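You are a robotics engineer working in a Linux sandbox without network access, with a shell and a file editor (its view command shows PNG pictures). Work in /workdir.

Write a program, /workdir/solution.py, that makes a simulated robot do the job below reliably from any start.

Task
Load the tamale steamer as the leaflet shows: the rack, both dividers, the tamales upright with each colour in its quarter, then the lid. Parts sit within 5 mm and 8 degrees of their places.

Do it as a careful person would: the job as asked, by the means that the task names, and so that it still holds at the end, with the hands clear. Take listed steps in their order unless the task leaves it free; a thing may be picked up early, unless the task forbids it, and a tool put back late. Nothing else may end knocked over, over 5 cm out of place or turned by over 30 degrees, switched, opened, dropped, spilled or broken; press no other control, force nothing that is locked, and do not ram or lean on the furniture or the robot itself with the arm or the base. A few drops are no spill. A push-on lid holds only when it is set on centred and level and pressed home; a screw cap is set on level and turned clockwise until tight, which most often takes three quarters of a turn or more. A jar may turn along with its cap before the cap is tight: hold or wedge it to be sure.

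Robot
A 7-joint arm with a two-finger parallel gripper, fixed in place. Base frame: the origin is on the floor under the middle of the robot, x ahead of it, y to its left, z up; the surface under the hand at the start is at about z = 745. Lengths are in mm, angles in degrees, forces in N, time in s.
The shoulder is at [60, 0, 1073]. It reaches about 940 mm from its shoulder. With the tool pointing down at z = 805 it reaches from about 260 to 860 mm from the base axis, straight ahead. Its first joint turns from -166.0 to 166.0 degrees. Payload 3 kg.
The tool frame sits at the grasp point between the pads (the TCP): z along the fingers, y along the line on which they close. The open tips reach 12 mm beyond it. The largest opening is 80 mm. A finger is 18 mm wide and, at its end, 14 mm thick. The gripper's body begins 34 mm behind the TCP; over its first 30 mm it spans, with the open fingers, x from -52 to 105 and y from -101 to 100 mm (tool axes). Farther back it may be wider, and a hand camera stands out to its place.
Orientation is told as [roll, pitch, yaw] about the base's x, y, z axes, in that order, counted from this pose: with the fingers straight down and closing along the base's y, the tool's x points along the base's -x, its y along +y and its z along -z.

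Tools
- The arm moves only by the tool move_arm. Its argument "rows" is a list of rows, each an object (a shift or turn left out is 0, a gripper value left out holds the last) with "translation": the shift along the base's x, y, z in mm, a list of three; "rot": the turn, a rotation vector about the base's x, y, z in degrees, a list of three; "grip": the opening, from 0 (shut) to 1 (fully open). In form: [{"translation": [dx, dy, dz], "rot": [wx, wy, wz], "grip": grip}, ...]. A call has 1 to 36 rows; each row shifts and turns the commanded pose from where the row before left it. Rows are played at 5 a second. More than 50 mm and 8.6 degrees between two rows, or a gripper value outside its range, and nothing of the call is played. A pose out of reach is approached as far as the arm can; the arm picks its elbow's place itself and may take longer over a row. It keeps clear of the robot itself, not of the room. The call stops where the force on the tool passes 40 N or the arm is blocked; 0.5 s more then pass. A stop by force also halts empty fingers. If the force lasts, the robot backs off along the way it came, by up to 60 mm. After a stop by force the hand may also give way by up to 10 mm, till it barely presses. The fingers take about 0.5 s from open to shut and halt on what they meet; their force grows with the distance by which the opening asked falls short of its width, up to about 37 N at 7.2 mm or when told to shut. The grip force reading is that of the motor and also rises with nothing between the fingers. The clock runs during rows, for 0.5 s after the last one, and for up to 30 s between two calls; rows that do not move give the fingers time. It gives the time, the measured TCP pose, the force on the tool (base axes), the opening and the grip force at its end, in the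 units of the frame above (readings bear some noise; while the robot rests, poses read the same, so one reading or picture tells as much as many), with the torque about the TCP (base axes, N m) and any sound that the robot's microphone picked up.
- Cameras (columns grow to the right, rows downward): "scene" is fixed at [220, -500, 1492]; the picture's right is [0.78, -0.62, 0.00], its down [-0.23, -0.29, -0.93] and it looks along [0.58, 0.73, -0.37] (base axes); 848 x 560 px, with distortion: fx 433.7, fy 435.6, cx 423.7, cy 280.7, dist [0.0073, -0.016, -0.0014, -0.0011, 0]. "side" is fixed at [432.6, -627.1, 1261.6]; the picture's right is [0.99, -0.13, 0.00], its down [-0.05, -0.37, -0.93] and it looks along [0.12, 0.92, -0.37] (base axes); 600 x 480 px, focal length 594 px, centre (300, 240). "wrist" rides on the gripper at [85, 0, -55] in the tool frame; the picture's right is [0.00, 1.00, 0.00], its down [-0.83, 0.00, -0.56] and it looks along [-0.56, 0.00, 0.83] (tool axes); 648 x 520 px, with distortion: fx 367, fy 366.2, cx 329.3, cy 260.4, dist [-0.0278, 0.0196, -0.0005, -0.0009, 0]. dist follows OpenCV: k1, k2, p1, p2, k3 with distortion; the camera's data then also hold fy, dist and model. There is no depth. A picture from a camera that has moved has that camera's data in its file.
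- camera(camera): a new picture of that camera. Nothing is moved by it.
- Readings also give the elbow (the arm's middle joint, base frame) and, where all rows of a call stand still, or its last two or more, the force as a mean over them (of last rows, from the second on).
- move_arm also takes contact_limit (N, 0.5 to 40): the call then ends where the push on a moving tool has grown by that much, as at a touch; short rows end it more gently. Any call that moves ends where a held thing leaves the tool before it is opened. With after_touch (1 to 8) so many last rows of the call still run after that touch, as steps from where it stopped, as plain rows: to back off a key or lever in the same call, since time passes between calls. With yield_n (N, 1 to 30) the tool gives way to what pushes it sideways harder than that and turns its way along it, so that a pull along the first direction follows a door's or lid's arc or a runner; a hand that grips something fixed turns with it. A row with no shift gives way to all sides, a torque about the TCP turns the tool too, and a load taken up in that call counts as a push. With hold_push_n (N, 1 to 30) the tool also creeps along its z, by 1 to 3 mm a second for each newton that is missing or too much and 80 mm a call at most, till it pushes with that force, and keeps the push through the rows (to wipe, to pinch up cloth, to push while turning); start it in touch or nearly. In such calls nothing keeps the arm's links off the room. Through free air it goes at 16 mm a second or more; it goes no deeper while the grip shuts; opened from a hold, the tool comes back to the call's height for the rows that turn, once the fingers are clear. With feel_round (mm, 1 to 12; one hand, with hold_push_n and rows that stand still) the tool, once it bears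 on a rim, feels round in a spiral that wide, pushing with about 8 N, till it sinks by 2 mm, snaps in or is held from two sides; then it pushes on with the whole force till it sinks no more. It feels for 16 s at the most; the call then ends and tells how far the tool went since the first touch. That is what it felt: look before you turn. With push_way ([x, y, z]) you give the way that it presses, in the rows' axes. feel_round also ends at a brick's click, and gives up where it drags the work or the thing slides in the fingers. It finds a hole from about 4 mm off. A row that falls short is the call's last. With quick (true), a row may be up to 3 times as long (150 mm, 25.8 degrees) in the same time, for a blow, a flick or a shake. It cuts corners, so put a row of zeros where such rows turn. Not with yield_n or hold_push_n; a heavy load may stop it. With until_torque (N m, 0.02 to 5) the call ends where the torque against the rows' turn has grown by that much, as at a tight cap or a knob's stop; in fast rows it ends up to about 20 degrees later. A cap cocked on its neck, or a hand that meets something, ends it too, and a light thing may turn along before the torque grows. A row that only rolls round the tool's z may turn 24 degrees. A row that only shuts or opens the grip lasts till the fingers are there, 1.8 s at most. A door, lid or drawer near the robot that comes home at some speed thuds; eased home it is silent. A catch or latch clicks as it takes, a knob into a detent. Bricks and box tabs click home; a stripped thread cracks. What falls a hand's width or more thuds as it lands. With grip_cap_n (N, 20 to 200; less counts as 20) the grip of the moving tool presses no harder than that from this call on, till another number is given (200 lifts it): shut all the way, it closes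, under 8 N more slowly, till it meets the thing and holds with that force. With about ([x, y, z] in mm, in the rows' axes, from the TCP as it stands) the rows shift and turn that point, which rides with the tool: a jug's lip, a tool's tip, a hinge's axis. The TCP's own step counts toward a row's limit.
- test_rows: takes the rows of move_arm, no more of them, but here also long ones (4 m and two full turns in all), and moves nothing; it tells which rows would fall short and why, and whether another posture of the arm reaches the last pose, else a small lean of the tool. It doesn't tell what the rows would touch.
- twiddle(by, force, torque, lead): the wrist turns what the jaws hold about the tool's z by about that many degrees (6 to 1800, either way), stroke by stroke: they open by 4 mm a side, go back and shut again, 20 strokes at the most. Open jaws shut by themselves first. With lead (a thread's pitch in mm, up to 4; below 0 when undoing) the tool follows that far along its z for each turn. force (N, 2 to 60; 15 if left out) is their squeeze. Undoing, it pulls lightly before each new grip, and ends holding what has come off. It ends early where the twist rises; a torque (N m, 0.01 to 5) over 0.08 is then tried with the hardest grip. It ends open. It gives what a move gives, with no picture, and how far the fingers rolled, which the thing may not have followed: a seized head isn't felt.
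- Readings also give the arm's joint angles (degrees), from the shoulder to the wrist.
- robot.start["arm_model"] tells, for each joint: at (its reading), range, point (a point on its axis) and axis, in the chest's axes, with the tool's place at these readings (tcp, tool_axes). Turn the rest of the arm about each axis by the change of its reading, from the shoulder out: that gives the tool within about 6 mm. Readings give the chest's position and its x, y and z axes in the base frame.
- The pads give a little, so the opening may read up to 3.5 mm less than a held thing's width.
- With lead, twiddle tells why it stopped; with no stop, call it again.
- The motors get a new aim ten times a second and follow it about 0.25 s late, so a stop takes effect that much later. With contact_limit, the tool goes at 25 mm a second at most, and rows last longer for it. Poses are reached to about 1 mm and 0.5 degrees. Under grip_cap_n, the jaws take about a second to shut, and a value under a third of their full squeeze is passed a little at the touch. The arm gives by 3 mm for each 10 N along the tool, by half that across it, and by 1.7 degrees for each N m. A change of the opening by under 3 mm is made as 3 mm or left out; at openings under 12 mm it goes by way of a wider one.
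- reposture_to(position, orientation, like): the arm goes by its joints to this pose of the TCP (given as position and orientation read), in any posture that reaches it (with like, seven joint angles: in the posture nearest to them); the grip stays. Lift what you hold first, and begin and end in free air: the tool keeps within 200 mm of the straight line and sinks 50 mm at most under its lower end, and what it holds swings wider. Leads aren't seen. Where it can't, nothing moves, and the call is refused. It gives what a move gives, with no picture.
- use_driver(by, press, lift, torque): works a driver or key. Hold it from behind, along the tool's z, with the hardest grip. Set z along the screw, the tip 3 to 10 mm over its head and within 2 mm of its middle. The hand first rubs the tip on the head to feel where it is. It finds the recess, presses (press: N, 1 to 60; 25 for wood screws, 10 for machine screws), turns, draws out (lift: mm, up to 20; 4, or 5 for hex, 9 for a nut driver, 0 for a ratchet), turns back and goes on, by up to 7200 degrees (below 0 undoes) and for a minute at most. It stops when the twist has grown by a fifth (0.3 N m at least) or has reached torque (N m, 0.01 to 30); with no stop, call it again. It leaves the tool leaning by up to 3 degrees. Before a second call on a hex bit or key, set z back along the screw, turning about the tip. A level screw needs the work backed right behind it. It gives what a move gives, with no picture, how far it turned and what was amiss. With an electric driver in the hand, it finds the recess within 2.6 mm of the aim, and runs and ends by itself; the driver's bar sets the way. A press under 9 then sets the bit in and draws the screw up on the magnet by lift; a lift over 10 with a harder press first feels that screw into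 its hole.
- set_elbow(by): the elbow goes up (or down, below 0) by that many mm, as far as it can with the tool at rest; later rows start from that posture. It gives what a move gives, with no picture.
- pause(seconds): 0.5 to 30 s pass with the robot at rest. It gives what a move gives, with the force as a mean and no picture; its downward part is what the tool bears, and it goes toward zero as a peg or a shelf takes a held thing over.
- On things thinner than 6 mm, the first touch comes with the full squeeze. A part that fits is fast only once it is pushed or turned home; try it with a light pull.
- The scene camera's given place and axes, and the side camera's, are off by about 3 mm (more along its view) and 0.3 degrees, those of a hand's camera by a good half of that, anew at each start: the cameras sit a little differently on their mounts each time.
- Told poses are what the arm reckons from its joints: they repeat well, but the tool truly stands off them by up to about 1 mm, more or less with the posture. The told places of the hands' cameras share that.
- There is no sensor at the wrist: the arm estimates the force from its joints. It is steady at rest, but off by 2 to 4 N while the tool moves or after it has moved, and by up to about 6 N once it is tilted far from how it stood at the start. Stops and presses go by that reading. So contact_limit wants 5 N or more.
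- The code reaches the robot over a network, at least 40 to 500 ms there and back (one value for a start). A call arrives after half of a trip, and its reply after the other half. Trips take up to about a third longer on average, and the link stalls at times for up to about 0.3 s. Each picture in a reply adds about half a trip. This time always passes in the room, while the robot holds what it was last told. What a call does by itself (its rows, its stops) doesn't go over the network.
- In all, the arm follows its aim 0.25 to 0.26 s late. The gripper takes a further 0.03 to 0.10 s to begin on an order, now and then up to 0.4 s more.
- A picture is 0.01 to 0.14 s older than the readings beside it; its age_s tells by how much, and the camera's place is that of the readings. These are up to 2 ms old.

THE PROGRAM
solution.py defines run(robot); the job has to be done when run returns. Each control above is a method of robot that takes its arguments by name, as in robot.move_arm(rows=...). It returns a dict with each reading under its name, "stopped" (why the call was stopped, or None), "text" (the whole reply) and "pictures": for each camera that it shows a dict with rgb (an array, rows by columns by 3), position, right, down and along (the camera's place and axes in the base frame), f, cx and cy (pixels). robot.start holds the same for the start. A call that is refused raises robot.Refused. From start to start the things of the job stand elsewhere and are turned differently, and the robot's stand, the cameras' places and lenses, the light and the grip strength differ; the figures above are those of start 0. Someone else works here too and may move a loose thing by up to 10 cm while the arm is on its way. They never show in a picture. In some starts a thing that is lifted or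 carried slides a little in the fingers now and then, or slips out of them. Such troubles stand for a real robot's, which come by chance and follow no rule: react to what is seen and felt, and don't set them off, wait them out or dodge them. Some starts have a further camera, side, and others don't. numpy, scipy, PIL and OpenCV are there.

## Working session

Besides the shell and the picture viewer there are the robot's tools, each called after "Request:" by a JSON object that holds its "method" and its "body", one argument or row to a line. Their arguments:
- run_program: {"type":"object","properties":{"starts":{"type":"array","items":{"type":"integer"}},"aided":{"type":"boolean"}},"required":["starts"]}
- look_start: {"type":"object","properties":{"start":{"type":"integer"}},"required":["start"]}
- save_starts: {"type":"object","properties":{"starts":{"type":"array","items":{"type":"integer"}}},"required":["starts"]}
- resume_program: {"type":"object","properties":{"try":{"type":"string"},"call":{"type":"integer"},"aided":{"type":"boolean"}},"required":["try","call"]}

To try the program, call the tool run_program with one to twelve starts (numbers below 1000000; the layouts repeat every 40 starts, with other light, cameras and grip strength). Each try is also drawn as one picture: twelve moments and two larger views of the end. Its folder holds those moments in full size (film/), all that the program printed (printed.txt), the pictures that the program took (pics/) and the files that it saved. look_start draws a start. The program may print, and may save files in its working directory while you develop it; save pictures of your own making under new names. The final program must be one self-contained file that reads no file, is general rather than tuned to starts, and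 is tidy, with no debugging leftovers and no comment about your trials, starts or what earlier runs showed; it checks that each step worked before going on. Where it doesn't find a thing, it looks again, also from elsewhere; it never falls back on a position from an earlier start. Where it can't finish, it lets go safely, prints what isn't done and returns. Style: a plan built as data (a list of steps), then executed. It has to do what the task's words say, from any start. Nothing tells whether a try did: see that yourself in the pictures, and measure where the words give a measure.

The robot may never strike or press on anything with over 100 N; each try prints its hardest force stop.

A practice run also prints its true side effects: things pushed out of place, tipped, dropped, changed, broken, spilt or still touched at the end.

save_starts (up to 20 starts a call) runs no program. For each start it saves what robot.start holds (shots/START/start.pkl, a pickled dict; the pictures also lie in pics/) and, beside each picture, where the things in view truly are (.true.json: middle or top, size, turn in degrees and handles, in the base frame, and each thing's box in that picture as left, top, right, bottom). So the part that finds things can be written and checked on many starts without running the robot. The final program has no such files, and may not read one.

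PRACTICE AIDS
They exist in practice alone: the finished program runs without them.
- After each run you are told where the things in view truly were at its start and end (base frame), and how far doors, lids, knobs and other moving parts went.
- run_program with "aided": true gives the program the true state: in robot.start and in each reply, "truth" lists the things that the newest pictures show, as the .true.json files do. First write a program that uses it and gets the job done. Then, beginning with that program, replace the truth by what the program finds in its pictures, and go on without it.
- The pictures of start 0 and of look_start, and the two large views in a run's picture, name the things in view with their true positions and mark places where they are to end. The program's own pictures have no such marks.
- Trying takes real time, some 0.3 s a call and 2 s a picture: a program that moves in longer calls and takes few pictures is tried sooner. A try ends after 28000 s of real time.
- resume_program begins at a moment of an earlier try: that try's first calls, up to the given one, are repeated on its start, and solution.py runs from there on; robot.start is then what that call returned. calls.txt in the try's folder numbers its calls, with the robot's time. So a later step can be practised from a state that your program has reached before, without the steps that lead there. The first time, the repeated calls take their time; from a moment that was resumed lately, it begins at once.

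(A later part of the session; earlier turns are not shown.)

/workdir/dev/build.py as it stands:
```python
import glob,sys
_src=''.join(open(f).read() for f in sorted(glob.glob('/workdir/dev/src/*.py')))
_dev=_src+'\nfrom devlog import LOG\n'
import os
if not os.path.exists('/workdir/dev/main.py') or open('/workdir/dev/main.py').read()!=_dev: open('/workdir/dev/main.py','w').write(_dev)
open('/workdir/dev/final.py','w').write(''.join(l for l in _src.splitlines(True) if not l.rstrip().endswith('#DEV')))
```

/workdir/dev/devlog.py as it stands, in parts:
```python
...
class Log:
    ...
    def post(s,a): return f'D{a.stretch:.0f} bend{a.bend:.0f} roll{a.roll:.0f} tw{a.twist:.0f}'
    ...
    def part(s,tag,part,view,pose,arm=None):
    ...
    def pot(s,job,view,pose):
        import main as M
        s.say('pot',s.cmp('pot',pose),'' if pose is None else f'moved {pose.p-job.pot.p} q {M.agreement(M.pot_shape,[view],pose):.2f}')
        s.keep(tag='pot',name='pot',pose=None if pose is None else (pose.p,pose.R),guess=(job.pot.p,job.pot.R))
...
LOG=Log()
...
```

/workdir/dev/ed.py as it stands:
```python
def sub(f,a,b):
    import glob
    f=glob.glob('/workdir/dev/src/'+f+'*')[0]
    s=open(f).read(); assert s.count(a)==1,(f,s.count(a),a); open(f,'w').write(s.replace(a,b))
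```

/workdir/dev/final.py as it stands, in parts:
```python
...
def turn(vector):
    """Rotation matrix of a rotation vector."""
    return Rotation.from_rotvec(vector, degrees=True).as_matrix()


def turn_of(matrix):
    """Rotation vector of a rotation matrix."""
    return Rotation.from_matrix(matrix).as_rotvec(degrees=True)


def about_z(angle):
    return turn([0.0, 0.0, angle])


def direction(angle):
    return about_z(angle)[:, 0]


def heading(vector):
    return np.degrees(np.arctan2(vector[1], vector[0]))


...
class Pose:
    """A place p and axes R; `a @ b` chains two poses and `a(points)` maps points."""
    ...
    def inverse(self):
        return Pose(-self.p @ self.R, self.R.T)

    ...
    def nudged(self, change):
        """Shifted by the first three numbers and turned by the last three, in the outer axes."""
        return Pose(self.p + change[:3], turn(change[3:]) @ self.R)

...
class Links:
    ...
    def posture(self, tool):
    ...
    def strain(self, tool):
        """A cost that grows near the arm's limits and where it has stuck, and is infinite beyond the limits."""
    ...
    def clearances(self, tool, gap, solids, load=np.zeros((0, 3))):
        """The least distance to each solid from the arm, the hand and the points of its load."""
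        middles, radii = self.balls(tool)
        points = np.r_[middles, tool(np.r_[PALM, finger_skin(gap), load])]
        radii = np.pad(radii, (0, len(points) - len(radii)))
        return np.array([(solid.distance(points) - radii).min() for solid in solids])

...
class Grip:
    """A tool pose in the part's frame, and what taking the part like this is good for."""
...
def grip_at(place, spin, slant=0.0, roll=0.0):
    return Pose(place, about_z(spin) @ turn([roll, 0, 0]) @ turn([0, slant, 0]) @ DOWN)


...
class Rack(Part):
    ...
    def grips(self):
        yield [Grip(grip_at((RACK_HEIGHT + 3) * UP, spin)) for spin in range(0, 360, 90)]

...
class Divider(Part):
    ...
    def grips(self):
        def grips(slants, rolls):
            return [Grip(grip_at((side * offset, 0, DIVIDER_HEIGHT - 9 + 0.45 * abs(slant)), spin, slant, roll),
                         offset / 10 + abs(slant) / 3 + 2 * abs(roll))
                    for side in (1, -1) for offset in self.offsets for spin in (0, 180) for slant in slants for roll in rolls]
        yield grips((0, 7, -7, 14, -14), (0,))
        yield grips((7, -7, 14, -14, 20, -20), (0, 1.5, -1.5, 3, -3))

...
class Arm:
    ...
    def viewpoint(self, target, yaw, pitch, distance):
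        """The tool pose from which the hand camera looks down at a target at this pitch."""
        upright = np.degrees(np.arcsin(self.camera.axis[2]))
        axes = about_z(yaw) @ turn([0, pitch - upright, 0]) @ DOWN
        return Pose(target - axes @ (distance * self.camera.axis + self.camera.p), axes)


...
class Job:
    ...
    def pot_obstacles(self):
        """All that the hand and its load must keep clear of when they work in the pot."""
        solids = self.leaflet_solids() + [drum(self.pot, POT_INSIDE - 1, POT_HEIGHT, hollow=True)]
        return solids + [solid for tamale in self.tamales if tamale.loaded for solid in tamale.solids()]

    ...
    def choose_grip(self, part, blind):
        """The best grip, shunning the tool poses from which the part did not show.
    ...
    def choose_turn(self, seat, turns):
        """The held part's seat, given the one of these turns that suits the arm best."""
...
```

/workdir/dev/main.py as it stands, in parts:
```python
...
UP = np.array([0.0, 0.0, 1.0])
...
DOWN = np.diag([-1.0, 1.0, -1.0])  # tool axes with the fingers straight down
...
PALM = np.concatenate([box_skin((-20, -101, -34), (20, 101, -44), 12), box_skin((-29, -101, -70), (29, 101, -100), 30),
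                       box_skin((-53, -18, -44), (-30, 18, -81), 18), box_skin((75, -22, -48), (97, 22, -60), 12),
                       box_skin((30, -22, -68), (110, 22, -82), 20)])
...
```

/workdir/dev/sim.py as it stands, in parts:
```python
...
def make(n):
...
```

```bash
cd /workdir/dev; cat > far.py <<'E'
from sim import *
for n in range(40):
    job=make(n); d=job.dividers['upper']; L=job.links
    out=[]
    for off,sl,ro in ((20,0,0),(20,14,0),(20,20,0),(20,28,0),(32,20,0),(20,20,2.5),(20,28,2.5),(60,20,0)):
        out.append(min(L.posture(d.pose@grip_at((s*off,0,84),sp,a*sl,b*ro)).stretch for s in (1,-1) for sp in (0,) for a in (1,-1) for b in (1,-1)))
    print(n,np.round(job.board.inverse(L.shoulder)[:2]),np.round(out))
E
python3 far.py | sort -t'[' -k3 | tail -14
```

```text
35 [ -48. -573.] [659. 645. 641. 638. 638. 634. 632. 631.]
5 [ -48. -573.] [659. 645. 641. 638. 638. 634. 632. 631.]
29 [ -21. -581.] [677. 661. 656. 652. 652. 649. 645. 644.]
13 [  12. -568.] [679. 662. 657. 652. 653. 650. 646. 644.]
4 [-148. -623.] [679. 671. 669. 668. 668. 661. 662. 665.]
18 [   9. -577.] [685. 668. 663. 659. 660. 656. 653. 652.]
22 [ -98. -623.] [691. 680. 677. 675. 675. 669. 668. 670.]
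34 [ -98. -623.] [691. 680. 677. 675. 675. 669. 668. 670.]
28 [ -97. -622.] [692. 681. 678. 676. 675. 670. 669. 671.]
32 [-104. -628.] [694. 683. 680. 678. 678. 673. 672. 674.]
11 [ -48. -622.] [707. 693. 689. 685. 686. 681. 678. 679.]
27 [ -48. -622.] [707. 693. 689. 685. 686. 681. 678. 680.]
2 [   2. -623.] [725. 708. 702. 697. 698. 695. 690. 691.]
10 [-109. -676.] [739. 728. 725. 721. 723. 717. 715. 718.]
```

```bash
cd /workdir/dev; cp -r src src_ctx6
cat ed.py; python3 - <<'E'
from ed import sub
sub('45','''    skew: float = 0.0  # the fingers come this much askew, and turn the part as they shut

    def on(self, pose):
        """The tool's pose for a part at this pose."""
        return (pose @ self.tool).nudged(np.r_[0, 0, 0, self.skew * UP])

    def opening(self, part):
        return part.opening + 0.55 * abs(self.skew)


def grip_at(place, spin, slant=0.0, roll=0.0):
    return Pose(place, about_z(spin) @ turn([roll, 0, 0]) @ turn([0, slant, 0]) @ DOWN)
''','''    give: Pose = Pose()  # how the part turns, in its own frame, as the fingers shut on it

    def on(self, pose):
        """The tool's pose for a part at this pose."""
        return pose @ self.give @ self.tool

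    def opening(self, part):
        return part.opening + 0.55 * np.linalg.norm(turn_of(self.give.R))


def grip_at(place, spin, slant=0.0):
    """A positive slant tips the hand camera down."""
    return Pose(place, about_z(spin) @ turn([0, slant, 0]) @ DOWN)


def turn_about(point, vector):
    return Pose(point - turn(vector) @ point, turn(vector))
''')
E
python3 - <<'E'
import sys; sys.path.insert(0,'/workdir/dev')
from dbg import *
for s in (20,-20):
    print(s, grip_at((0,0,0),0,s)((85,0,-55)))
for s in (0,7,-7,14,-14,20,-20,26,-26):
    P=grip_at((0,0,0),0,s)(PALM); print(s, P[:,2].min(), P[abs(PALM[:,1])>60][:,2].min())
E
```

```text
def sub(f,a,b):
    import glob
    f=glob.glob('/workdir/dev/src/'+f+'*')[0]
    s=open(f).read(); assert s.count(a)==1,(f,s.count(a),a); open(f,'w').write(s.replace(a,b))
20 [-61.06   0.    80.75]
-20 [-98.68   0.    22.61]
0 34.0 34.0
7 31.309182287701997 31.309182287701997
-7 31.309182287701997 31.309182287701997
14 28.151616781390526 28.151616781390526
-14 23.107770988080063 28.151616781390526
20 23.219407718319527 25.109146240207508
-20 11.929291895133739 25.109146240207508
26 16.313267257342247 21.79157463839013
-26 0.6201129838195065 21.79157463839013
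```

```bash
cd /workdir/dev; python3 - <<'E'
from ed import sub
sub('45','A positive slant tips the hand camera down.','A positive slant lifts the side with the hand camera.')
sub('45','''        def grips(slants, rolls):
            return [Grip(grip_at((side * offset, 0, DIVIDER_HEIGHT - 9 + 0.45 * abs(slant)), spin, slant, roll),
                         offset / 10 + abs(slant) / 3 + 2 * abs(roll))
                    for side in (1, -1) for offset in self.offsets for spin in (0, 180) for slant in slants for roll in rolls]
        yield grips((0, 7, -7, 14, -14), (0,))
        yield grips((7, -7, 14, -14, 20, -20), (0, 1.5, -1.5, 3, -3))
''','''        """Near the middle, where its weight cannot swivel it, and no deeper than the pot's rim will let the hand go.

        A divider that stands far off is also leant in its holder, towards the robot."""
        def grip(offset, spin, slant, lean):
            tool = grip_at((offset, 0, 0), spin, slant)
            tool.p[2] = max(DIVIDER_HEIGHT - 9, POT_HEIGHT + 3 - DECK - tool(PALM)[:, 2].min())
            return Grip(tool, offset ** 2 / 150 + abs(slant) / 3 + lean ** 2 / 2, give=turn_about(30 * UP, [lean, 0, 0]))

        offsets = [side * offset for offset in self.offsets for side in (1, -1)]
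        for leans in ((0,), (2, -2, 3.5, -3.5, 5, -5, 7, -7)):
            yield [grip(*choice) for choice in itertools.product(offsets, (0, 180), (0, 7, -7, 14, -14, 20), leans)]
''')
sub('45','''            def grip(height, slant, side, roll):
                spin, lift = heading(pose.R[2]) + roll, (2.5 + 0.35 * abs(roll)) * bool(roll)
                return grip_at(height * UP + lift * direction(spin), spin + 90 - 90 * side, side * slant)

            yield [Grip(grip(78, slant, side, 0), slant / 10, "stand") for side in (1, -1) for slant in (45, 55)]
            for cost, heights, skews in ((10, (50, 64, 78), (0,)), (40, (25, 50, 78), (0, 20, -20, 38, -38))):
                choices = itertools.product(heights, range(45, 136, 15), (1, -1), (0, 9, -9, 18, -18), skews)
                yield [Grip(grip(height, slant, side, roll),
                            cost + abs(height - 50) / 6 + abs(slant - 90) / 10 + abs(roll) / 2 + abs(skew) / 3, "lay", skew)
                       for height, slant, side, roll, skew in choices]
''','''            def grip(use, cost, height, slant, side, roll=0, skew=0):
                spin, lift = heading(pose.R[2]) + roll, (2.5 + 0.35 * abs(roll)) * bool(roll)
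                tool = grip_at(height * UP + lift * direction(spin), spin + 90 - 90 * side, side * slant)
                return Grip(tool, cost + abs(roll) / 2 + abs(skew) / 3, use, turn_about(tool.p, skew * pose.R[2]))

            yield [grip("stand", slant / 10, 78, slant, side) for side in (1, -1) for slant in (45, 55)]
            for cost, heights, skews in ((10, (50, 64, 78), (0,)), (40, (25, 50, 78), (0, 20, -20, 38, -38))):
                choices = itertools.product(heights, range(45, 136, 15), (1, -1), (0, 9, -9, 18, -18), skews)
                yield [grip("lay", cost + abs(height - 50) / 6 + abs(slant - 90) / 10, height, slant, *rest)
                       for height, slant, *rest in choices]
''')
sub('60','(0, 22, 44, 60)','(0, 16, 32)')
sub('60','(20, 32, 44, 60)','(20, 32)')
sub('60','option[2].skew','turn_of(option[2].give.R)')
sub('60','''        for (rank, extra), flatter in itertools.product(enumerate(choice), (0, 12, 24, 36)):
            tool = self.arm.viewpoint(target, yaw + extra, pitch - flatter, distance)
            cost = self.links.strain(tool) + rank + flatter / 2
''','''        for (rank, extra), flatter, farther in itertools.product(enumerate(choice), (0, 12, 24, 36), (0, 50)):
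            tool = self.arm.viewpoint(target, yaw + extra, pitch - flatter, distance + farther)
            cost = self.links.strain(tool) + rank + flatter / 2 + farther / 5
''')
sub('40','''        return (max(0, arm.stretch - 680, 235 - arm.stretch) / 4 + max(0, 35 + arm.roll / 2 - margin) / 8
                + max(0, 230 - inner) / 8 + max(0, 10 - arm.bend) * (1 + arm.roll / 15) / 4 + 25 * stuck)''',
'''        return (max(0, arm.stretch - 680, 235 - arm.stretch) / 4 + max(0, arm.stretch - 708) + max(0, 230 - inner) / 8
                + max(0, 35 + arm.roll / 2 - margin) / 8 + max(0, 10 - arm.bend) * (1 + arm.roll / 15) / 4 + 25 * stuck)''')
E
cat > far.py <<'E'
from sim import *
for n in map(int,sys.argv[1:]):
    job=make(n); job.rack.pose=job.pot; job.rack.loaded=True
    for w,yaw in (('lower',0),('upper',90)):
        d=job.dividers[w]; d.seat=Pose(DECK*UP,about_z(yaw))
        try:
            g=job.choose_grip(d,[]); t=g.on(d.pose); arm=job.arm
            s=f'{n} {w} cost {g.cost:.1f} p {g.tool.p} slant {g.tool.tilt:.0f} lean {turn_of(g.give.R)[0]:.1f} {devlog.LOG.post(job.links.posture(t))}'
            arm.held=d; arm.in_hand=g.tool.inverse; arm.gap=1.7
            seat=job.choose_turn(d.seat,(0,180)); t=job.pot@seat@g.tool
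            print(s,'| seat',devlog.LOG.post(job.links.posture(t)),job.links.clearances(t,22,job.pot_obstacles()))
        except Setback as e: print(n,w,e)
        job.arm.held=None; d.pose=job.pot@d.seat; d.loaded=True
E
python3 far.py $(seq 0 39) | grep -v 'slant 180 lean 0.0' 
```

```text
2 upper cost 7.3 p [20.    0.   86.39] slant 166 lean 0.0 D707 bend61 roll5 tw76 | seat D468 bend17 roll0 tw-0 [3.]
10 upper cost 19.8 p [20.    0.   86.39] slant 166 lean 5.0 D708 bend57 roll5 tw85 | seat D526 bend23 roll3 tw13 [3.]
```

```bash
cd /workdir/dev; python3 build.py; python3 sim.py 3 8 10 16 22 | cut -c1-250
```

```text
3 1 2 4 1 [90:lay25 (set14) stand15 (set7) load1] [270:lay27 (set14) stand15 (set7) load1] 1 1 3 2 1 1 lid 2
8 1 2 4 1 1 [90:stand19 (set8) load1] [270:lay21 (set14) stand15 (set7) load1] 1 3 2 3 1 lid 2
10 1 6 31 1 2 1 1 2 1 1 stand47 (set7) 1 lid 3
16 1 2 4 1 1 [90:lay22 (set14) stand15 (set7) load1] [270:stand17 (set8) load1] 1 2 1 1 1 lid 2
22 1 2 7 1 1 [90:stand15 (set7) load1] [270:lay17 (set14) stand15 (set7) load1] 2 3 2 [90:stand16 (set7) load1] [270:lay17 (set14) stand15 (set7) load1] 10 lid 2
```

Request:
{"method": "run_program", "body": {
  "starts": [50,42,10,90,61,62,63,64,65,66,67,68],
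  "aided": true
}}

```text
start 50: the program ran to its end; ended at 788 s after 483 calls; force stops 0; side effects: none; picture: runs/024_start50/film.png
truly, at the start (base frame, mm): small tamale pot middle [605.0, 407.0, 821.0], turned -45.0 degrees; steamer rack middle [281.0, 545.0, 786.0], turned -118.0 degrees; lower divider middle [421.0, 697.0, 799.0], turned -45.0 degrees; upper divider middle [456.0, 732.0, 799.0], turned -45.0 degrees; frozen green tamale middle [503.0, 574.0, 804.0], turned -3.0 degrees; frozen green tamale middle [624.0, 241.0, 804.0], turned 41.0 degrees; frozen red tamale middle [398.0, 347.0, 795.0], turned 129.0 degrees; frozen red tamale middle [439.0, 606.0, 804.0], turned -13.0 degrees; frozen pink tamale middle [747.0, 315.0, 804.0], turned -45.0 degrees; frozen pink tamale middle [449.0, 507.0, 804.0], turned 55.0 degrees; frozen yellow tamale middle [660.0, 192.0, 804.0], turned -65.0 degrees; frozen yellow tamale middle [910.0, 305.0, 804.0], turned 173.0 degrees; glass steamer lid middle [817.0, 137.0, 777.0], turned -129.0 degrees
truly, at the end (base frame, mm): small tamale pot middle [605.0, 407.0, 821.0], turned -45.0 degrees; steamer rack middle [605.0, 408.0, 794.0], turned -135.0 degrees; lower divider middle [605.0, 408.0, 827.0], turned -45.0 degrees; upper divider middle [604.0, 407.0, 827.0], turned -135.0 degrees; frozen green tamale middle [660.0, 430.0, 832.0], turned -125.0 degrees; frozen green tamale middle [659.0, 385.0, 832.0], turned 86.0 degrees; frozen red tamale middle [626.0, 463.0, 832.0], turned 18.0 degrees; frozen red tamale middle [583.0, 462.0, 832.0], turned -83.0 degrees; frozen pink tamale middle [548.0, 386.0, 832.0], turned 171.0 degrees; frozen pink tamale middle [549.0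, 429.0, 832.0], turned 37.0 degrees; frozen yellow tamale middle [582.0, 352.0, 832.0], turned -164.0 degrees; frozen yellow tamale middle [910.0, 305.0, 804.0], turned 173.0 degrees; glass steamer lid middle [817.0, 137.0, 777.0], turned -129.0 degrees; blue board middle [605.0, 407.0, 760.0], turned -45.0 degrees; steamer leaflet middle [797.0, 645.0, 878.0], turned -37.0 degrees
stand the second yellow tamale in: the yellow tamale cannot be reached
stand the second yellow tamale in: the yellow tamale cannot be reached
stand the second yellow tamale in: the yellow tamale cannot be reached
stand the second yellow tamale in: the yellow tamale cannot be reached
stand the second yellow tamale in: the yellow tamale cannot be reached
stand the second yellow tamale in: the yellow tamale cannot be reached
check all the tamales: the yellow tamale cannot be reached
check all the tamales: the yellow tamale cannot be reached
check all the tamales: the yellow tamale cannot be reached
check all the tamales: the yellow tamale cannot be reached
check all the tamales: the yellow tamale cannot be reached
check all the tamales: the yellow tamale cannot be reached
Not done: check all the tamales; put the lid on

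start 42: the program ran to its end; ended at 629 s after 318 calls; force stops 0; side effects: none; picture: runs/024_start42/film.png
truly, at the start (base frame, mm): small tamale pot middle [499.0, 442.0, 821.0], turned -45.0 degrees; steamer rack middle [188.0, 592.0, 790.0], turned 66.0 degrees; lower divider middle [315.0, 732.0, 799.0], turned -45.0 degrees; upper divider middle [350.0, 767.0, 799.0], turned -45.0 degrees; frozen green tamale middle [407.0, 584.0, 804.0], turned -45.0 degrees; frozen green tamale middle [682.0, 418.0, 804.0], turned -167.0 degrees; frozen red tamale middle [249.0, 438.0, 795.0], turned 30.0 degrees; frozen red tamale middle [453.0, 796.0, 795.0], turned 106.0 degrees; frozen pink tamale middle [641.0, 351.0, 804.0], turned -45.0 degrees; frozen pink tamale middle [356.0, 533.0, 804.0], turned -45.0 degrees; frozen yellow tamale middle [539.0, 249.0, 804.0], turned -45.0 degrees; frozen yellow tamale middle [728.0, 372.0, 804.0], turned -138.0 degrees; glass steamer lid middle [663.0, 168.0, 777.0], turned -147.0 degrees; blue board middle [499.0, 442.0, 760.0], turned -45.0 degrees
truly, at the end (base frame, mm): small tamale pot middle [499.0, 442.0, 821.0], turned -45.0 degrees; steamer rack middle [498.0, 443.0, 794.0], turned 45.0 degrees; lower divider middle [498.0, 443.0, 827.0], turned -45.0 degrees; upper divider middle [498.0, 442.0, 827.0], turned -135.0 degrees; frozen green tamale middle [554.0, 420.0, 832.0], turned -48.0 degrees; frozen green tamale middle [553.0, 464.0, 832.0], turned 99.0 degrees; frozen red tamale middle [521.0, 497.0, 832.0], turned 27.0 degrees; frozen red tamale middle [476.0, 497.0, 832.0], turned -166.0 degrees; frozen pink tamale middle [442.0, 421.0, 832.0], turned -126.0 degrees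; frozen pink tamale middle [443.0, 464.0, 832.0], turned -48.0 degrees; frozen yellow tamale middle [476.0, 387.0, 832.0], turned -48.0 degrees; frozen yellow tamale middle [520.0, 386.0, 832.0], turned -99.0 degrees; glass steamer lid middle [499.0, 442.0, 905.0], turned -132.0 degrees; blue board middle [499.0, 442.0, 760.0], turned -45.0 degrees; steamer leaflet middle [771.0, 653.0, 878.0], turned -28.0 degrees
The steamer is loaded.

start 10: the program ran to its end; ended at 703 s after 360 calls; force stops 0; side effects: none; picture: runs/024_start10/film.png
truly, at the start (base frame, mm): small tamale pot middle [605.0, 406.0, 821.0], turned -45.0 degrees; steamer rack middle [281.0, 545.0, 786.0], turned -118.0 degrees; lower divider middle [421.0, 696.0, 799.0], turned -45.0 degrees; upper divider middle [456.0, 732.0, 799.0], turned -45.0 degrees; frozen green tamale middle [504.0, 574.0, 804.0], turned -3.0 degrees; frozen green tamale middle [624.0, 241.0, 804.0], turned 41.0 degrees; frozen red tamale middle [398.0, 346.0, 795.0], turned 129.0 degrees; frozen red tamale middle [439.0, 606.0, 804.0], turned -13.0 degrees; frozen pink tamale middle [747.0, 315.0, 804.0], turned -45.0 degrees; frozen pink tamale middle [449.0, 507.0, 804.0], turned 55.0 degrees; frozen yellow tamale middle [660.0, 191.0, 804.0], turned -65.0 degrees; frozen yellow tamale middle [910.0, 305.0, 804.0], turned 173.0 degrees; glass steamer lid middle [817.0, 137.0, 777.0], turned -129.0 degrees
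truly, at the end (base frame, mm): small tamale pot middle [605.0, 406.0, 821.0], turned -45.0 degrees; steamer rack middle [604.0, 406.0, 794.0], turned -135.0 degrees; lower divider middle [603.0, 406.0, 827.0], turned -45.0 degrees; upper divider middle [602.0, 406.0, 827.0], turned -135.0 degrees; frozen green tamale middle [660.0, 429.0, 832.0], turned -128.0 degrees; frozen green tamale middle [660.0, 386.0, 832.0], turned 50.0 degrees; frozen red tamale middle [626.0, 463.0, 832.0], turned 18.0 degrees; frozen red tamale middle [583.0, 463.0, 832.0], turned -88.0 degrees; frozen pink tamale middle [550.0, 386.0, 832.0], turned -177.0 degrees; frozen pink tamale middle [548.0, 428.0, 832.0], turned 34.0 degrees; frozen yellow tamale middle [581.0, 352.0, 832.0], turned -157.0 degrees; frozen yellow tamale middle [628.0, 349.0, 832.0], turned 112.0 degrees; glass steamer lid middle [606.0, 407.0, 905.0], turned -144.0 degrees; blue board middle [605.0, 406.0, 760.0], turned -45.0 degrees; steamer leaflet middle [797.0, 645.0, 878.0], turned -37.0 degrees
The steamer is loaded.

start 90: the program ran to its end; ended at 808 s after 365 calls; force stops 0; side effects: none; picture: runs/024_start90/film.png
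truly, at the start (base frame, mm): small tamale pot middle [605.0, 406.0, 821.0], turned -45.0 degrees; steamer rack middle [281.0, 545.0, 786.0], turned -118.0 degrees; lower divider middle [421.0, 696.0, 799.0], turned -45.0 degrees; upper divider middle [456.0, 732.0, 799.0], turned -45.0 degrees; frozen green tamale middle [504.0, 574.0, 804.0], turned -3.0 degrees; frozen green tamale middle [624.0, 241.0, 804.0], turned 41.0 degrees; frozen red tamale middle [398.0, 346.0, 795.0], turned 129.0 degrees; frozen red tamale middle [439.0, 606.0, 804.0], turned -13.0 degrees; frozen pink tamale middle [747.0, 315.0, 804.0], turned -45.0 degrees; frozen pink tamale middle [449.0, 507.0, 804.0], turned 55.0 degrees; frozen yellow tamale middle [660.0, 191.0, 804.0], turned -65.0 degrees; frozen yellow tamale middle [910.0, 305.0, 804.0], turned 173.0 degrees; glass steamer lid middle [817.0, 137.0, 777.0], turned -129.0 degrees
truly, at the end (base frame, mm): small tamale pot middle [605.0, 406.0, 821.0], turned -45.0 degrees; steamer rack middle [604.0, 406.0, 794.0], turned -135.0 degrees; lower divider middle [605.0, 406.0, 827.0], turned -45.0 degrees; upper divider middle [604.0, 406.0, 827.0], turned -135.0 degrees; frozen green tamale middle [662.0, 429.0, 832.0], turned -128.0 degrees; frozen green tamale middle [661.0, 385.0, 832.0], turned 50.0 degrees; frozen red tamale middle [627.0, 463.0, 832.0], turned 17.0 degrees; frozen red tamale middle [582.0, 462.0, 832.0], turned -96.0 degrees; frozen pink tamale middle [551.0, 386.0, 832.0], turned 180.0 degrees; frozen pink tamale middle [548.0, 429.0, 832.0], turned 33.0 degrees; frozen yellow tamale middle [583.0, 352.0, 832.0], turned -157.0 degrees; frozen yellow tamale middle [627.0, 351.0, 832.0], turned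 -83.0 degrees; glass steamer lid middle [607.0, 407.0, 905.0], turned -115.0 degrees; blue board middle [605.0, 406.0, 760.0], turned -45.0 degrees; steamer leaflet middle [797.0, 645.0, 878.0], turned -37.0 degrees
stand the second red tamale in: the red tamale slipped out of the fingers
stand the second yellow tamale in: the yellow tamale cannot be reached
The steamer is loaded.

start 61: the program ran to its end; ended at 349 s after 163 calls; force stops 0; side effects: none; picture: runs/024_start61/film.png
truly, at the start (base frame, mm): small tamale pot middle [428.0, 301.0, 821.0], turned -45.0 degrees; steamer rack middle [136.0, 526.0, 790.0], turned -144.0 degrees; lower divider middle [244.0, 590.0, 799.0], turned -45.0 degrees; upper divider middle [279.0, 626.0, 799.0], turned -45.0 degrees; frozen green tamale middle [362.0, 536.0, 804.0], turned 135.0 degrees; frozen green tamale middle [515.0, 20.0, 804.0], turned -134.0 degrees; frozen red tamale middle [201.0, 349.0, 804.0], turned 2.0 degrees; frozen red tamale middle [394.0, 466.0, 804.0], turned -124.0 degrees; frozen pink tamale middle [590.0, 258.0, 804.0], turned 164.0 degrees; frozen pink tamale middle [262.0, 419.0, 804.0], turned 47.0 degrees; frozen yellow tamale middle [534.0, 210.0, 804.0], turned -164.0 degrees; frozen yellow tamale middle [697.0, 231.0, 804.0], turned 66.0 degrees; glass steamer lid middle [658.0, 71.0, 777.0], turned -45.0 degrees; blue board middle [428.0, 301.0, 760.0], turned -45.0 degrees; steamer leaflet middle [672.0, 495.0, 878.0], turned -42.0 degrees
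truly, at the end (base frame, mm): small tamale pot middle [446.0, 318.0, 821.0], turned -45.0 degrees; steamer rack middle [447.0, 320.0, 794.0], turned -135.0 degrees; lower divider middle [448.0, 320.0, 827.0], turned -45.0 degrees; upper divider middle [259.0, 643.0, 799.0], turned -45.0 degrees; frozen green tamale middle [362.0, 536.0, 804.0], turned 135.0 degrees; frozen green tamale middle [515.0, 20.0, 804.0], turned -134.0 degrees; frozen red tamale middle [201.0, 349.0, 804.0], turned 2.0 degrees; frozen red tamale middle [394.0, 466.0, 804.0], turned -124.0 degrees; frozen pink tamale middle [590.0, 258.0, 804.0], turned 164.0 degrees; frozen pink tamale middle [262.0, 419.0, 804.0], turned 47.0 degrees; frozen yellow tamale middle [534.0, 210.0, 804.0], turned -164.0 degrees; frozen yellow tamale middle [697.0, 231.0, 804.0], turned 66.0 degrees; glass steamer lid middle [658.0, 71.0, 777.0], turned -45.0 degrees; blue board middle [428.0, 301.0, 760.0], turned -45.0 degrees; steamer leaflet middle [672.0, 495.0, 878.0], turned -42.0 degrees
put the upper divider in: something is in the way, 14 mm above the goal
put the upper divider in: something is in the way, 22 mm above the goal
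put the upper divider in: something is in the way, 25 mm above the goal
put the upper divider in: something is in the way, 17 mm above the goal
put the upper divider in: something is in the way, 29 mm above the goal
put the upper divider in: something is in the way, 16 mm above the goal
Not done: put the upper divider in; stand the first green tamale in; stand the second green tamale in; stand the first red tamale in; stand the second red tamale in; stand the first pink tamale in; stand the second pink tamale in; stand the first yellow tamale in; stand the second yellow tamale in; check all the tamales; put the lid on

start 62: the program ran to its end; ended at 709 s after 375 calls; force stops 0; side effects: none; picture: runs/024_start62/film.png
truly, at the start (base frame, mm): small tamale pot middle [569.0, 371.0, 821.0], turned -45.0 degrees; steamer rack middle [262.0, 627.0, 786.0], turned -39.0 degrees; lower divider middle [385.0, 661.0, 799.0], turned -45.0 degrees; upper divider middle [421.0, 697.0, 799.0], turned -45.0 degrees; frozen green tamale middle [479.0, 537.0, 804.0], turned -53.0 degrees; frozen green tamale middle [645.0, 175.0, 804.0], turned 106.0 degrees; frozen red tamale middle [240.0, 390.0, 764.0], turned -47.0 degrees; frozen red tamale middle [561.0, 547.0, 804.0], turned -123.0 degrees; frozen pink tamale middle [697.0, 298.0, 804.0], turned 172.0 degrees; frozen pink tamale middle [427.0, 462.0, 804.0], turned -45.0 degrees; frozen yellow tamale middle [561.0, 66.0, 764.0], turned -45.0 degrees; frozen yellow tamale middle [785.0, 324.0, 804.0], turned -77.0 degrees; glass steamer lid middle [799.0, 141.0, 777.0], turned -45.0 degrees
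truly, at the end (base frame, mm): small tamale pot middle [569.0, 371.0, 821.0], turned -45.0 degrees; steamer rack middle [571.0, 371.0, 794.0], turned -45.0 degrees; lower divider middle [572.0, 371.0, 827.0], turned -45.0 degrees; upper divider middle [573.0, 372.0, 827.0], turned -135.0 degrees; frozen green tamale middle [626.0, 394.0, 832.0], turned -83.0 degrees; frozen green tamale middle [625.0, 348.0, 832.0], turned 175.0 degrees; frozen red tamale middle [548.0, 427.0, 832.0], turned -100.0 degrees; frozen red tamale middle [591.0, 427.0, 832.0], turned -174.0 degrees; frozen pink tamale middle [514.0, 349.0, 832.0], turned -150.0 degrees; frozen pink tamale middle [513.0, 394.0, 832.0], turned -45.0 degrees; frozen yellow tamale middle [591.0, 316.0, 832.0], turned 147.0 degrees; frozen yellow tamale middle [547.0, 316.0, 832.0], turned -74.0 degrees; glass steamer lid middle [570.0, 371.0, 905.0], turned -64.0 degrees; blue board middle [569.0, 371.0, 760.0], turned -45.0 degrees; steamer leaflet middle [726.0, 632.0, 878.0], turned -47.0 degrees
The steamer is loaded.

start 63: the program ran to its end; ended at 699 s after 375 calls; force stops 0; side effects: none; picture: runs/024_start63/film.png
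truly, at the start (base frame, mm): small tamale pot middle [494.0, 303.0, 821.0], turned 136.0 degrees; steamer rack middle [207.0, 559.0, 790.0], turned 29.0 degrees; lower divider middle [350.0, 626.0, 799.0], turned -45.0 degrees; upper divider middle [386.0, 661.0, 799.0], turned -45.0 degrees; frozen green tamale middle [434.0, 512.0, 804.0], turned 125.0 degrees; frozen green tamale middle [631.0, 175.0, 804.0], turned -25.0 degrees; frozen red tamale middle [279.0, 401.0, 804.0], turned 133.0 degrees; frozen red tamale middle [453.0, 668.0, 795.0], turned -1.0 degrees; frozen pink tamale middle [566.0, 138.0, 804.0], turned -158.0 degrees; frozen pink tamale middle [392.0, 427.0, 804.0], turned -45.0 degrees; frozen yellow tamale middle [726.0, 205.0, 804.0], turned -169.0 degrees; frozen yellow tamale middle [697.0, 341.0, 804.0], turned 97.0 degrees; glass steamer lid middle [689.0, 27.0, 777.0], turned -143.0 degrees; blue board middle [534.0, 336.0, 760.0], turned -45.0 degrees
truly, at the end (base frame, mm): small tamale pot middle [494.0, 303.0, 821.0], turned 136.0 degrees; steamer rack middle [493.0, 301.0, 794.0], turned 46.0 degrees; lower divider middle [494.0, 300.0, 827.0], turned -44.0 degrees; upper divider middle [494.0, 301.0, 827.0], turned -134.0 degrees; frozen green tamale middle [548.0, 326.0, 832.0], turned 139.0 degrees; frozen green tamale middle [551.0, 281.0, 832.0], turned -27.0 degrees; frozen red tamale middle [514.0, 359.0, 832.0], turned -175.0 degrees; frozen red tamale middle [470.0, 357.0, 832.0], turned 140.0 degrees; frozen pink tamale middle [438.0, 323.0, 832.0], turned 119.0 degrees; frozen pink tamale middle [438.0, 280.0, 832.0], turned 14.0 degrees; frozen yellow tamale middle [472.0, 247.0, 832.0], turned -117.0 degrees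; frozen yellow tamale middle [516.0, 246.0, 832.0], turned -153.0 degrees; glass steamer lid middle [493.0, 302.0, 905.0], turned -157.0 degrees; blue board middle [534.0, 336.0, 760.0], turned -45.0 degrees; steamer leaflet middle [792.0, 582.0, 878.0], turned -32.0 degrees
stand the second red tamale in: the red tamale slipped out of the fingers
stand the second red tamale in: the red tamale slipped out of the fingers
The steamer is loaded.

start 64: the program ran to its end; ended at 687 s after 369 calls; force stops 0; side effects: none; picture: runs/024_start64/film.png
truly, at the start (base frame, mm): small tamale pot middle [540.0, 328.0, 821.0], turned -46.0 degrees; steamer rack middle [266.0, 529.0, 790.0], turned -46.0 degrees; lower divider middle [359.0, 620.0, 799.0], turned -46.0 degrees; upper divider middle [395.0, 655.0, 799.0], turned -46.0 degrees; frozen green tamale middle [409.0, 502.0, 804.0], turned -132.0 degrees; frozen green tamale middle [734.0, 276.0, 804.0], turned 75.0 degrees; frozen red tamale middle [285.0, 270.0, 763.0], turned -43.0 degrees; frozen red tamale middle [492.0, 536.0, 804.0], turned 55.0 degrees; frozen pink tamale middle [632.0, 200.0, 804.0], turned -125.0 degrees; frozen pink tamale middle [399.0, 421.0, 804.0], turned -46.0 degrees; frozen yellow tamale middle [622.0, 51.0, 804.0], turned 120.0 degrees; frozen yellow tamale middle [831.0, 231.0, 804.0], turned 177.0 degrees; glass steamer lid middle [767.0, 95.0, 777.0], turned -46.0 degrees
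truly, at the end (base frame, mm): small tamale pot middle [540.0, 328.0, 821.0], turned -46.0 degrees; steamer rack middle [539.0, 327.0, 794.0], turned -46.0 degrees; lower divider middle [538.0, 327.0, 827.0], turned -46.0 degrees; upper divider middle [538.0, 327.0, 827.0], turned -135.0 degrees; frozen green tamale middle [596.0, 305.0, 832.0], turned -170.0 degrees; frozen green tamale middle [595.0, 350.0, 832.0], turned 87.0 degrees; frozen red tamale middle [518.0, 383.0, 832.0], turned -176.0 degrees; frozen red tamale middle [563.0, 383.0, 832.0], turned 111.0 degrees; frozen pink tamale middle [483.0, 307.0, 832.0], turned -170.0 degrees; frozen pink tamale middle [485.0, 349.0, 832.0], turned -49.0 degrees; frozen yellow tamale middle [519.0, 272.0, 832.0], turned 171.0 degrees; frozen yellow tamale middle [561.0, 272.0, 832.0], turned -68.0 degrees; glass steamer lid middle [541.0, 327.0, 905.0], turned -31.0 degrees; blue board middle [540.0, 328.0, 760.0], turned -46.0 degrees; steamer leaflet middle [792.0, 539.0, 878.0], turned -39.0 degrees
The steamer is loaded.

start 65: the program ran to its end; ended at 583 s after 314 calls; force stops 0; side effects: none; picture: runs/024_start65/film.png
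truly, at the start (base frame, mm): small tamale pot middle [565.0, -90.0, 821.0], turned -90.0 degrees; steamer rack middle [413.0, 247.0, 786.0], turned -120.0 degrees; lower divider middle [640.0, 245.0, 799.0], turned -90.0 degrees; upper divider middle [690.0, 245.0, 799.0], turned -90.0 degrees; frozen green tamale middle [681.0, 46.0, 804.0], turned -94.0 degrees; frozen green tamale middle [424.0, -346.0, 804.0], turned 50.0 degrees; frozen red tamale middle [417.0, 87.0, 804.0], turned 179.0 degrees; frozen red tamale middle [690.0, 110.0, 804.0], turned -142.0 degrees; frozen pink tamale middle [601.0, -255.0, 804.0], turned -90.0 degrees; frozen pink tamale middle [528.0, 91.0, 804.0], turned 163.0 degrees; frozen yellow tamale middle [427.0, -254.0, 804.0], turned -145.0 degrees; frozen yellow tamale middle [532.0, -250.0, 804.0], turned -147.0 degrees; glass steamer lid middle [586.0, -436.0, 777.0], turned -175.0 degrees
truly, at the end (base frame, mm): small tamale pot middle [565.0, -90.0, 821.0], turned -90.0 degrees; steamer rack middle [563.0, -90.0, 794.0], turned -90.0 degrees; lower divider middle [562.0, -90.0, 827.0], turned -90.0 degrees; upper divider middle [563.0, -89.0, 827.0], turned -180.0 degrees; frozen green tamale middle [620.0, -114.0, 832.0], turned 167.0 degrees; frozen green tamale middle [588.0, -146.0, 832.0], turned 6.0 degrees; frozen red tamale middle [620.0, -66.0, 832.0], turned -130.0 degrees; frozen red tamale middle [590.0, -35.0, 832.0], turned -34.0 degrees; frozen pink tamale middle [511.0, -67.0, 832.0], turned -153.0 degrees; frozen pink tamale middle [541.0, -35.0, 832.0], turned 145.0 degrees; frozen yellow tamale middle [509.0, -114.0, 832.0], turned -96.0 degrees; frozen yellow tamale middle [542.0, -145.0, 832.0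], turned -104.0 degrees; glass steamer lid middle [566.0, -91.0, 905.0], turned -174.0 degrees; blue board middle [565.0, -90.0, 760.0], turned -90.0 degrees; steamer leaflet middle [867.0, -125.0, 878.0], turned -84.0 degrees
The steamer is loaded.

start 66: the program ran to its end; ended at 633 s after 332 calls; force stops 0; side effects: none; picture: runs/024_start66/film.png
truly, at the start (base frame, mm): small tamale pot middle [421.0, 381.0, 821.0], turned -34.0 degrees; steamer rack middle [95.0, 540.0, 790.0], turned -171.0 degrees; lower divider middle [244.0, 661.0, 799.0], turned -45.0 degrees; upper divider middle [279.0, 696.0, 799.0], turned -45.0 degrees; frozen green tamale middle [322.0, 534.0, 804.0], turned -159.0 degrees; frozen green tamale middle [453.0, 196.0, 804.0], turned 89.0 degrees; frozen red tamale middle [215.0, 305.0, 795.0], turned 89.0 degrees; frozen red tamale middle [408.0, 747.0, 795.0], turned -78.0 degrees; frozen pink tamale middle [585.0, 282.0, 804.0], turned 148.0 degrees; frozen pink tamale middle [286.0, 462.0, 804.0], turned -45.0 degrees; frozen yellow tamale middle [516.0, 75.0, 804.0], turned 161.0 degrees; frozen yellow tamale middle [621.0, 331.0, 804.0], turned -45.0 degrees; glass steamer lid middle [683.0, 160.0, 777.0], turned 144.0 degrees
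truly, at the end (base frame, mm): small tamale pot middle [421.0, 381.0, 821.0], turned -34.0 degrees; steamer rack middle [419.0, 383.0, 794.0], turned 146.0 degrees; lower divider middle [419.0, 382.0, 827.0], turned -34.0 degrees; upper divider middle [418.0, 382.0, 827.0], turned -124.0 degrees; frozen green tamale middle [472.0, 412.0, 832.0], turned 179.0 degrees; frozen green tamale middle [480.0, 371.0, 832.0], turned 31.0 degrees; frozen red tamale middle [433.0, 441.0, 832.0], turned 145.0 degrees; frozen red tamale middle [389.0, 431.0, 832.0], turned 20.0 degrees; frozen pink tamale middle [370.0, 349.0, 832.0], turned -179.0 degrees; frozen pink tamale middle [363.0, 392.0, 832.0], turned -34.0 degrees; frozen yellow tamale middle [411.0, 322.0, 832.0], turned -148.0 degrees; frozen yellow tamale middle [453.0, 332.0, 832.0], turned 53.0 degrees; glass steamer lid middle [421.0, 380.0, 905.0], turned 139.0 degrees; blue board middle [428.0, 371.0, 760.0], turned -45.0 degrees; steamer leaflet middle [715.0, 582.0, 878.0], turned -51.0 degrees
The steamer is loaded.

start 67: the program ran to its end; ended at 635 s after 349 calls; force stops 0; side effects: none; picture: runs/024_start67/film.png
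truly, at the start (base frame, mm): small tamale pot middle [534.0, 406.0, 821.0], turned -45.0 degrees; steamer rack middle [231.0, 580.0, 790.0], turned 86.0 degrees; lower divider middle [350.0, 696.0, 799.0], turned -45.0 degrees; upper divider middle [386.0, 732.0, 799.0], turned -45.0 degrees; frozen green tamale middle [493.0, 583.0, 804.0], turned 69.0 degrees; frozen green tamale middle [596.0, 238.0, 804.0], turned -132.0 degrees; frozen red tamale middle [320.0, 356.0, 795.0], turned 120.0 degrees; frozen red tamale middle [531.0, 759.0, 795.0], turned 126.0 degrees; frozen pink tamale middle [670.0, 324.0, 804.0], turned -8.0 degrees; frozen pink tamale middle [392.0, 498.0, 804.0], turned -45.0 degrees; frozen yellow tamale middle [821.0, 320.0, 804.0], turned 167.0 degrees; frozen yellow tamale middle [713.0, 390.0, 804.0], turned 167.0 degrees; glass steamer lid middle [704.0, 121.0, 777.0], turned -21.0 degrees; blue board middle [534.0, 406.0, 760.0], turned -45.0 degrees
truly, at the end (base frame, mm): small tamale pot middle [534.0, 406.0, 821.0], turned -45.0 degrees; steamer rack middle [532.0, 405.0, 794.0], turned 45.0 degrees; lower divider middle [532.0, 406.0, 827.0], turned -45.0 degrees; upper divider middle [532.0, 405.0, 827.0], turned -134.0 degrees; frozen green tamale middle [590.0, 428.0, 832.0], turned 54.0 degrees; frozen green tamale middle [590.0, 386.0, 832.0], turned -76.0 degrees; frozen red tamale middle [556.0, 462.0, 832.0], turned 99.0 degrees; frozen red tamale middle [512.0, 462.0, 832.0], turned -145.0 degrees; frozen pink tamale middle [478.0, 384.0, 832.0], turned -86.0 degrees; frozen pink tamale middle [479.0, 428.0, 832.0], turned -48.0 degrees; frozen yellow tamale middle [556.0, 351.0, 832.0], turned -121.0 degrees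; frozen yellow tamale middle [513.0, 349.0, 832.0], turned 116.0 degrees; glass steamer lid middle [536.0, 406.0, 905.0], turned -6.0 degrees; blue board middle [534.0, 406.0, 760.0], turned -45.0 degrees; steamer leaflet middle [799.0, 599.0, 878.0], turned -39.0 degrees
The steamer is loaded.

start 68: the program ran to its end; ended at 708 s after 358 calls; force stops 0; side effects: none; picture: runs/024_start68/film.png
truly, at the start (base frame, mm): small tamale pot middle [547.0, 339.0, 821.0], turned -53.0 degrees; steamer rack middle [251.0, 513.0, 786.0], turned 44.0 degrees; lower divider middle [386.0, 661.0, 799.0], turned -45.0 degrees; upper divider middle [421.0, 696.0, 799.0], turned -45.0 degrees; frozen green tamale middle [538.0, 745.0, 795.0], turned -45.0 degrees; frozen green tamale middle [639.0, 216.0, 804.0], turned -170.0 degrees; frozen red tamale middle [313.0, 371.0, 795.0], turned 169.0 degrees; frozen red tamale middle [518.0, 621.0, 804.0], turned -60.0 degrees; frozen pink tamale middle [811.0, 312.0, 804.0], turned -171.0 degrees; frozen pink tamale middle [427.0, 462.0, 804.0], turned -45.0 degrees; frozen yellow tamale middle [739.0, 288.0, 804.0], turned -5.0 degrees; frozen yellow tamale middle [771.0, 366.0, 804.0], turned -5.0 degrees; glass steamer lid middle [731.0, 68.0, 777.0], turned -134.0 degrees
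truly, at the end (base frame, mm): small tamale pot middle [547.0, 339.0, 821.0], turned -53.0 degrees; steamer rack middle [546.0, 339.0, 794.0], turned 37.0 degrees; lower divider middle [546.0, 339.0, 827.0], turned -53.0 degrees; upper divider middle [545.0, 339.0, 827.0], turned -143.0 degrees; frozen green tamale middle [606.0, 353.0, 832.0], turned -51.0 degrees; frozen green tamale middle [600.0, 309.0, 832.0], turned -167.0 degrees; frozen red tamale middle [577.0, 391.0, 832.0], turned -149.0 degrees; frozen red tamale middle [532.0, 397.0, 832.0], turned 35.0 degrees; frozen pink tamale middle [490.0, 325.0, 832.0], turned -111.0 degrees; frozen pink tamale middle [495.0, 368.0, 832.0], turned -43.0 degrees; frozen yellow tamale middle [518.0, 287.0, 832.0], turned 35.0 degrees; frozen yellow tamale middle [559.0, 279.0, 832.0], turned 75.0 degrees; glass steamer lid middle [548.0, 338.0, 905.0], turned -126.0 degrees; blue board middle [569.0, 371.0, 760.0], turned -45.0 degrees; steamer leaflet middle [864.0, 562.0, 878.0], turned -52.0 degrees
stand the second green tamale in: the green tamale slipped out of the fingers
The steamer is loaded.
```

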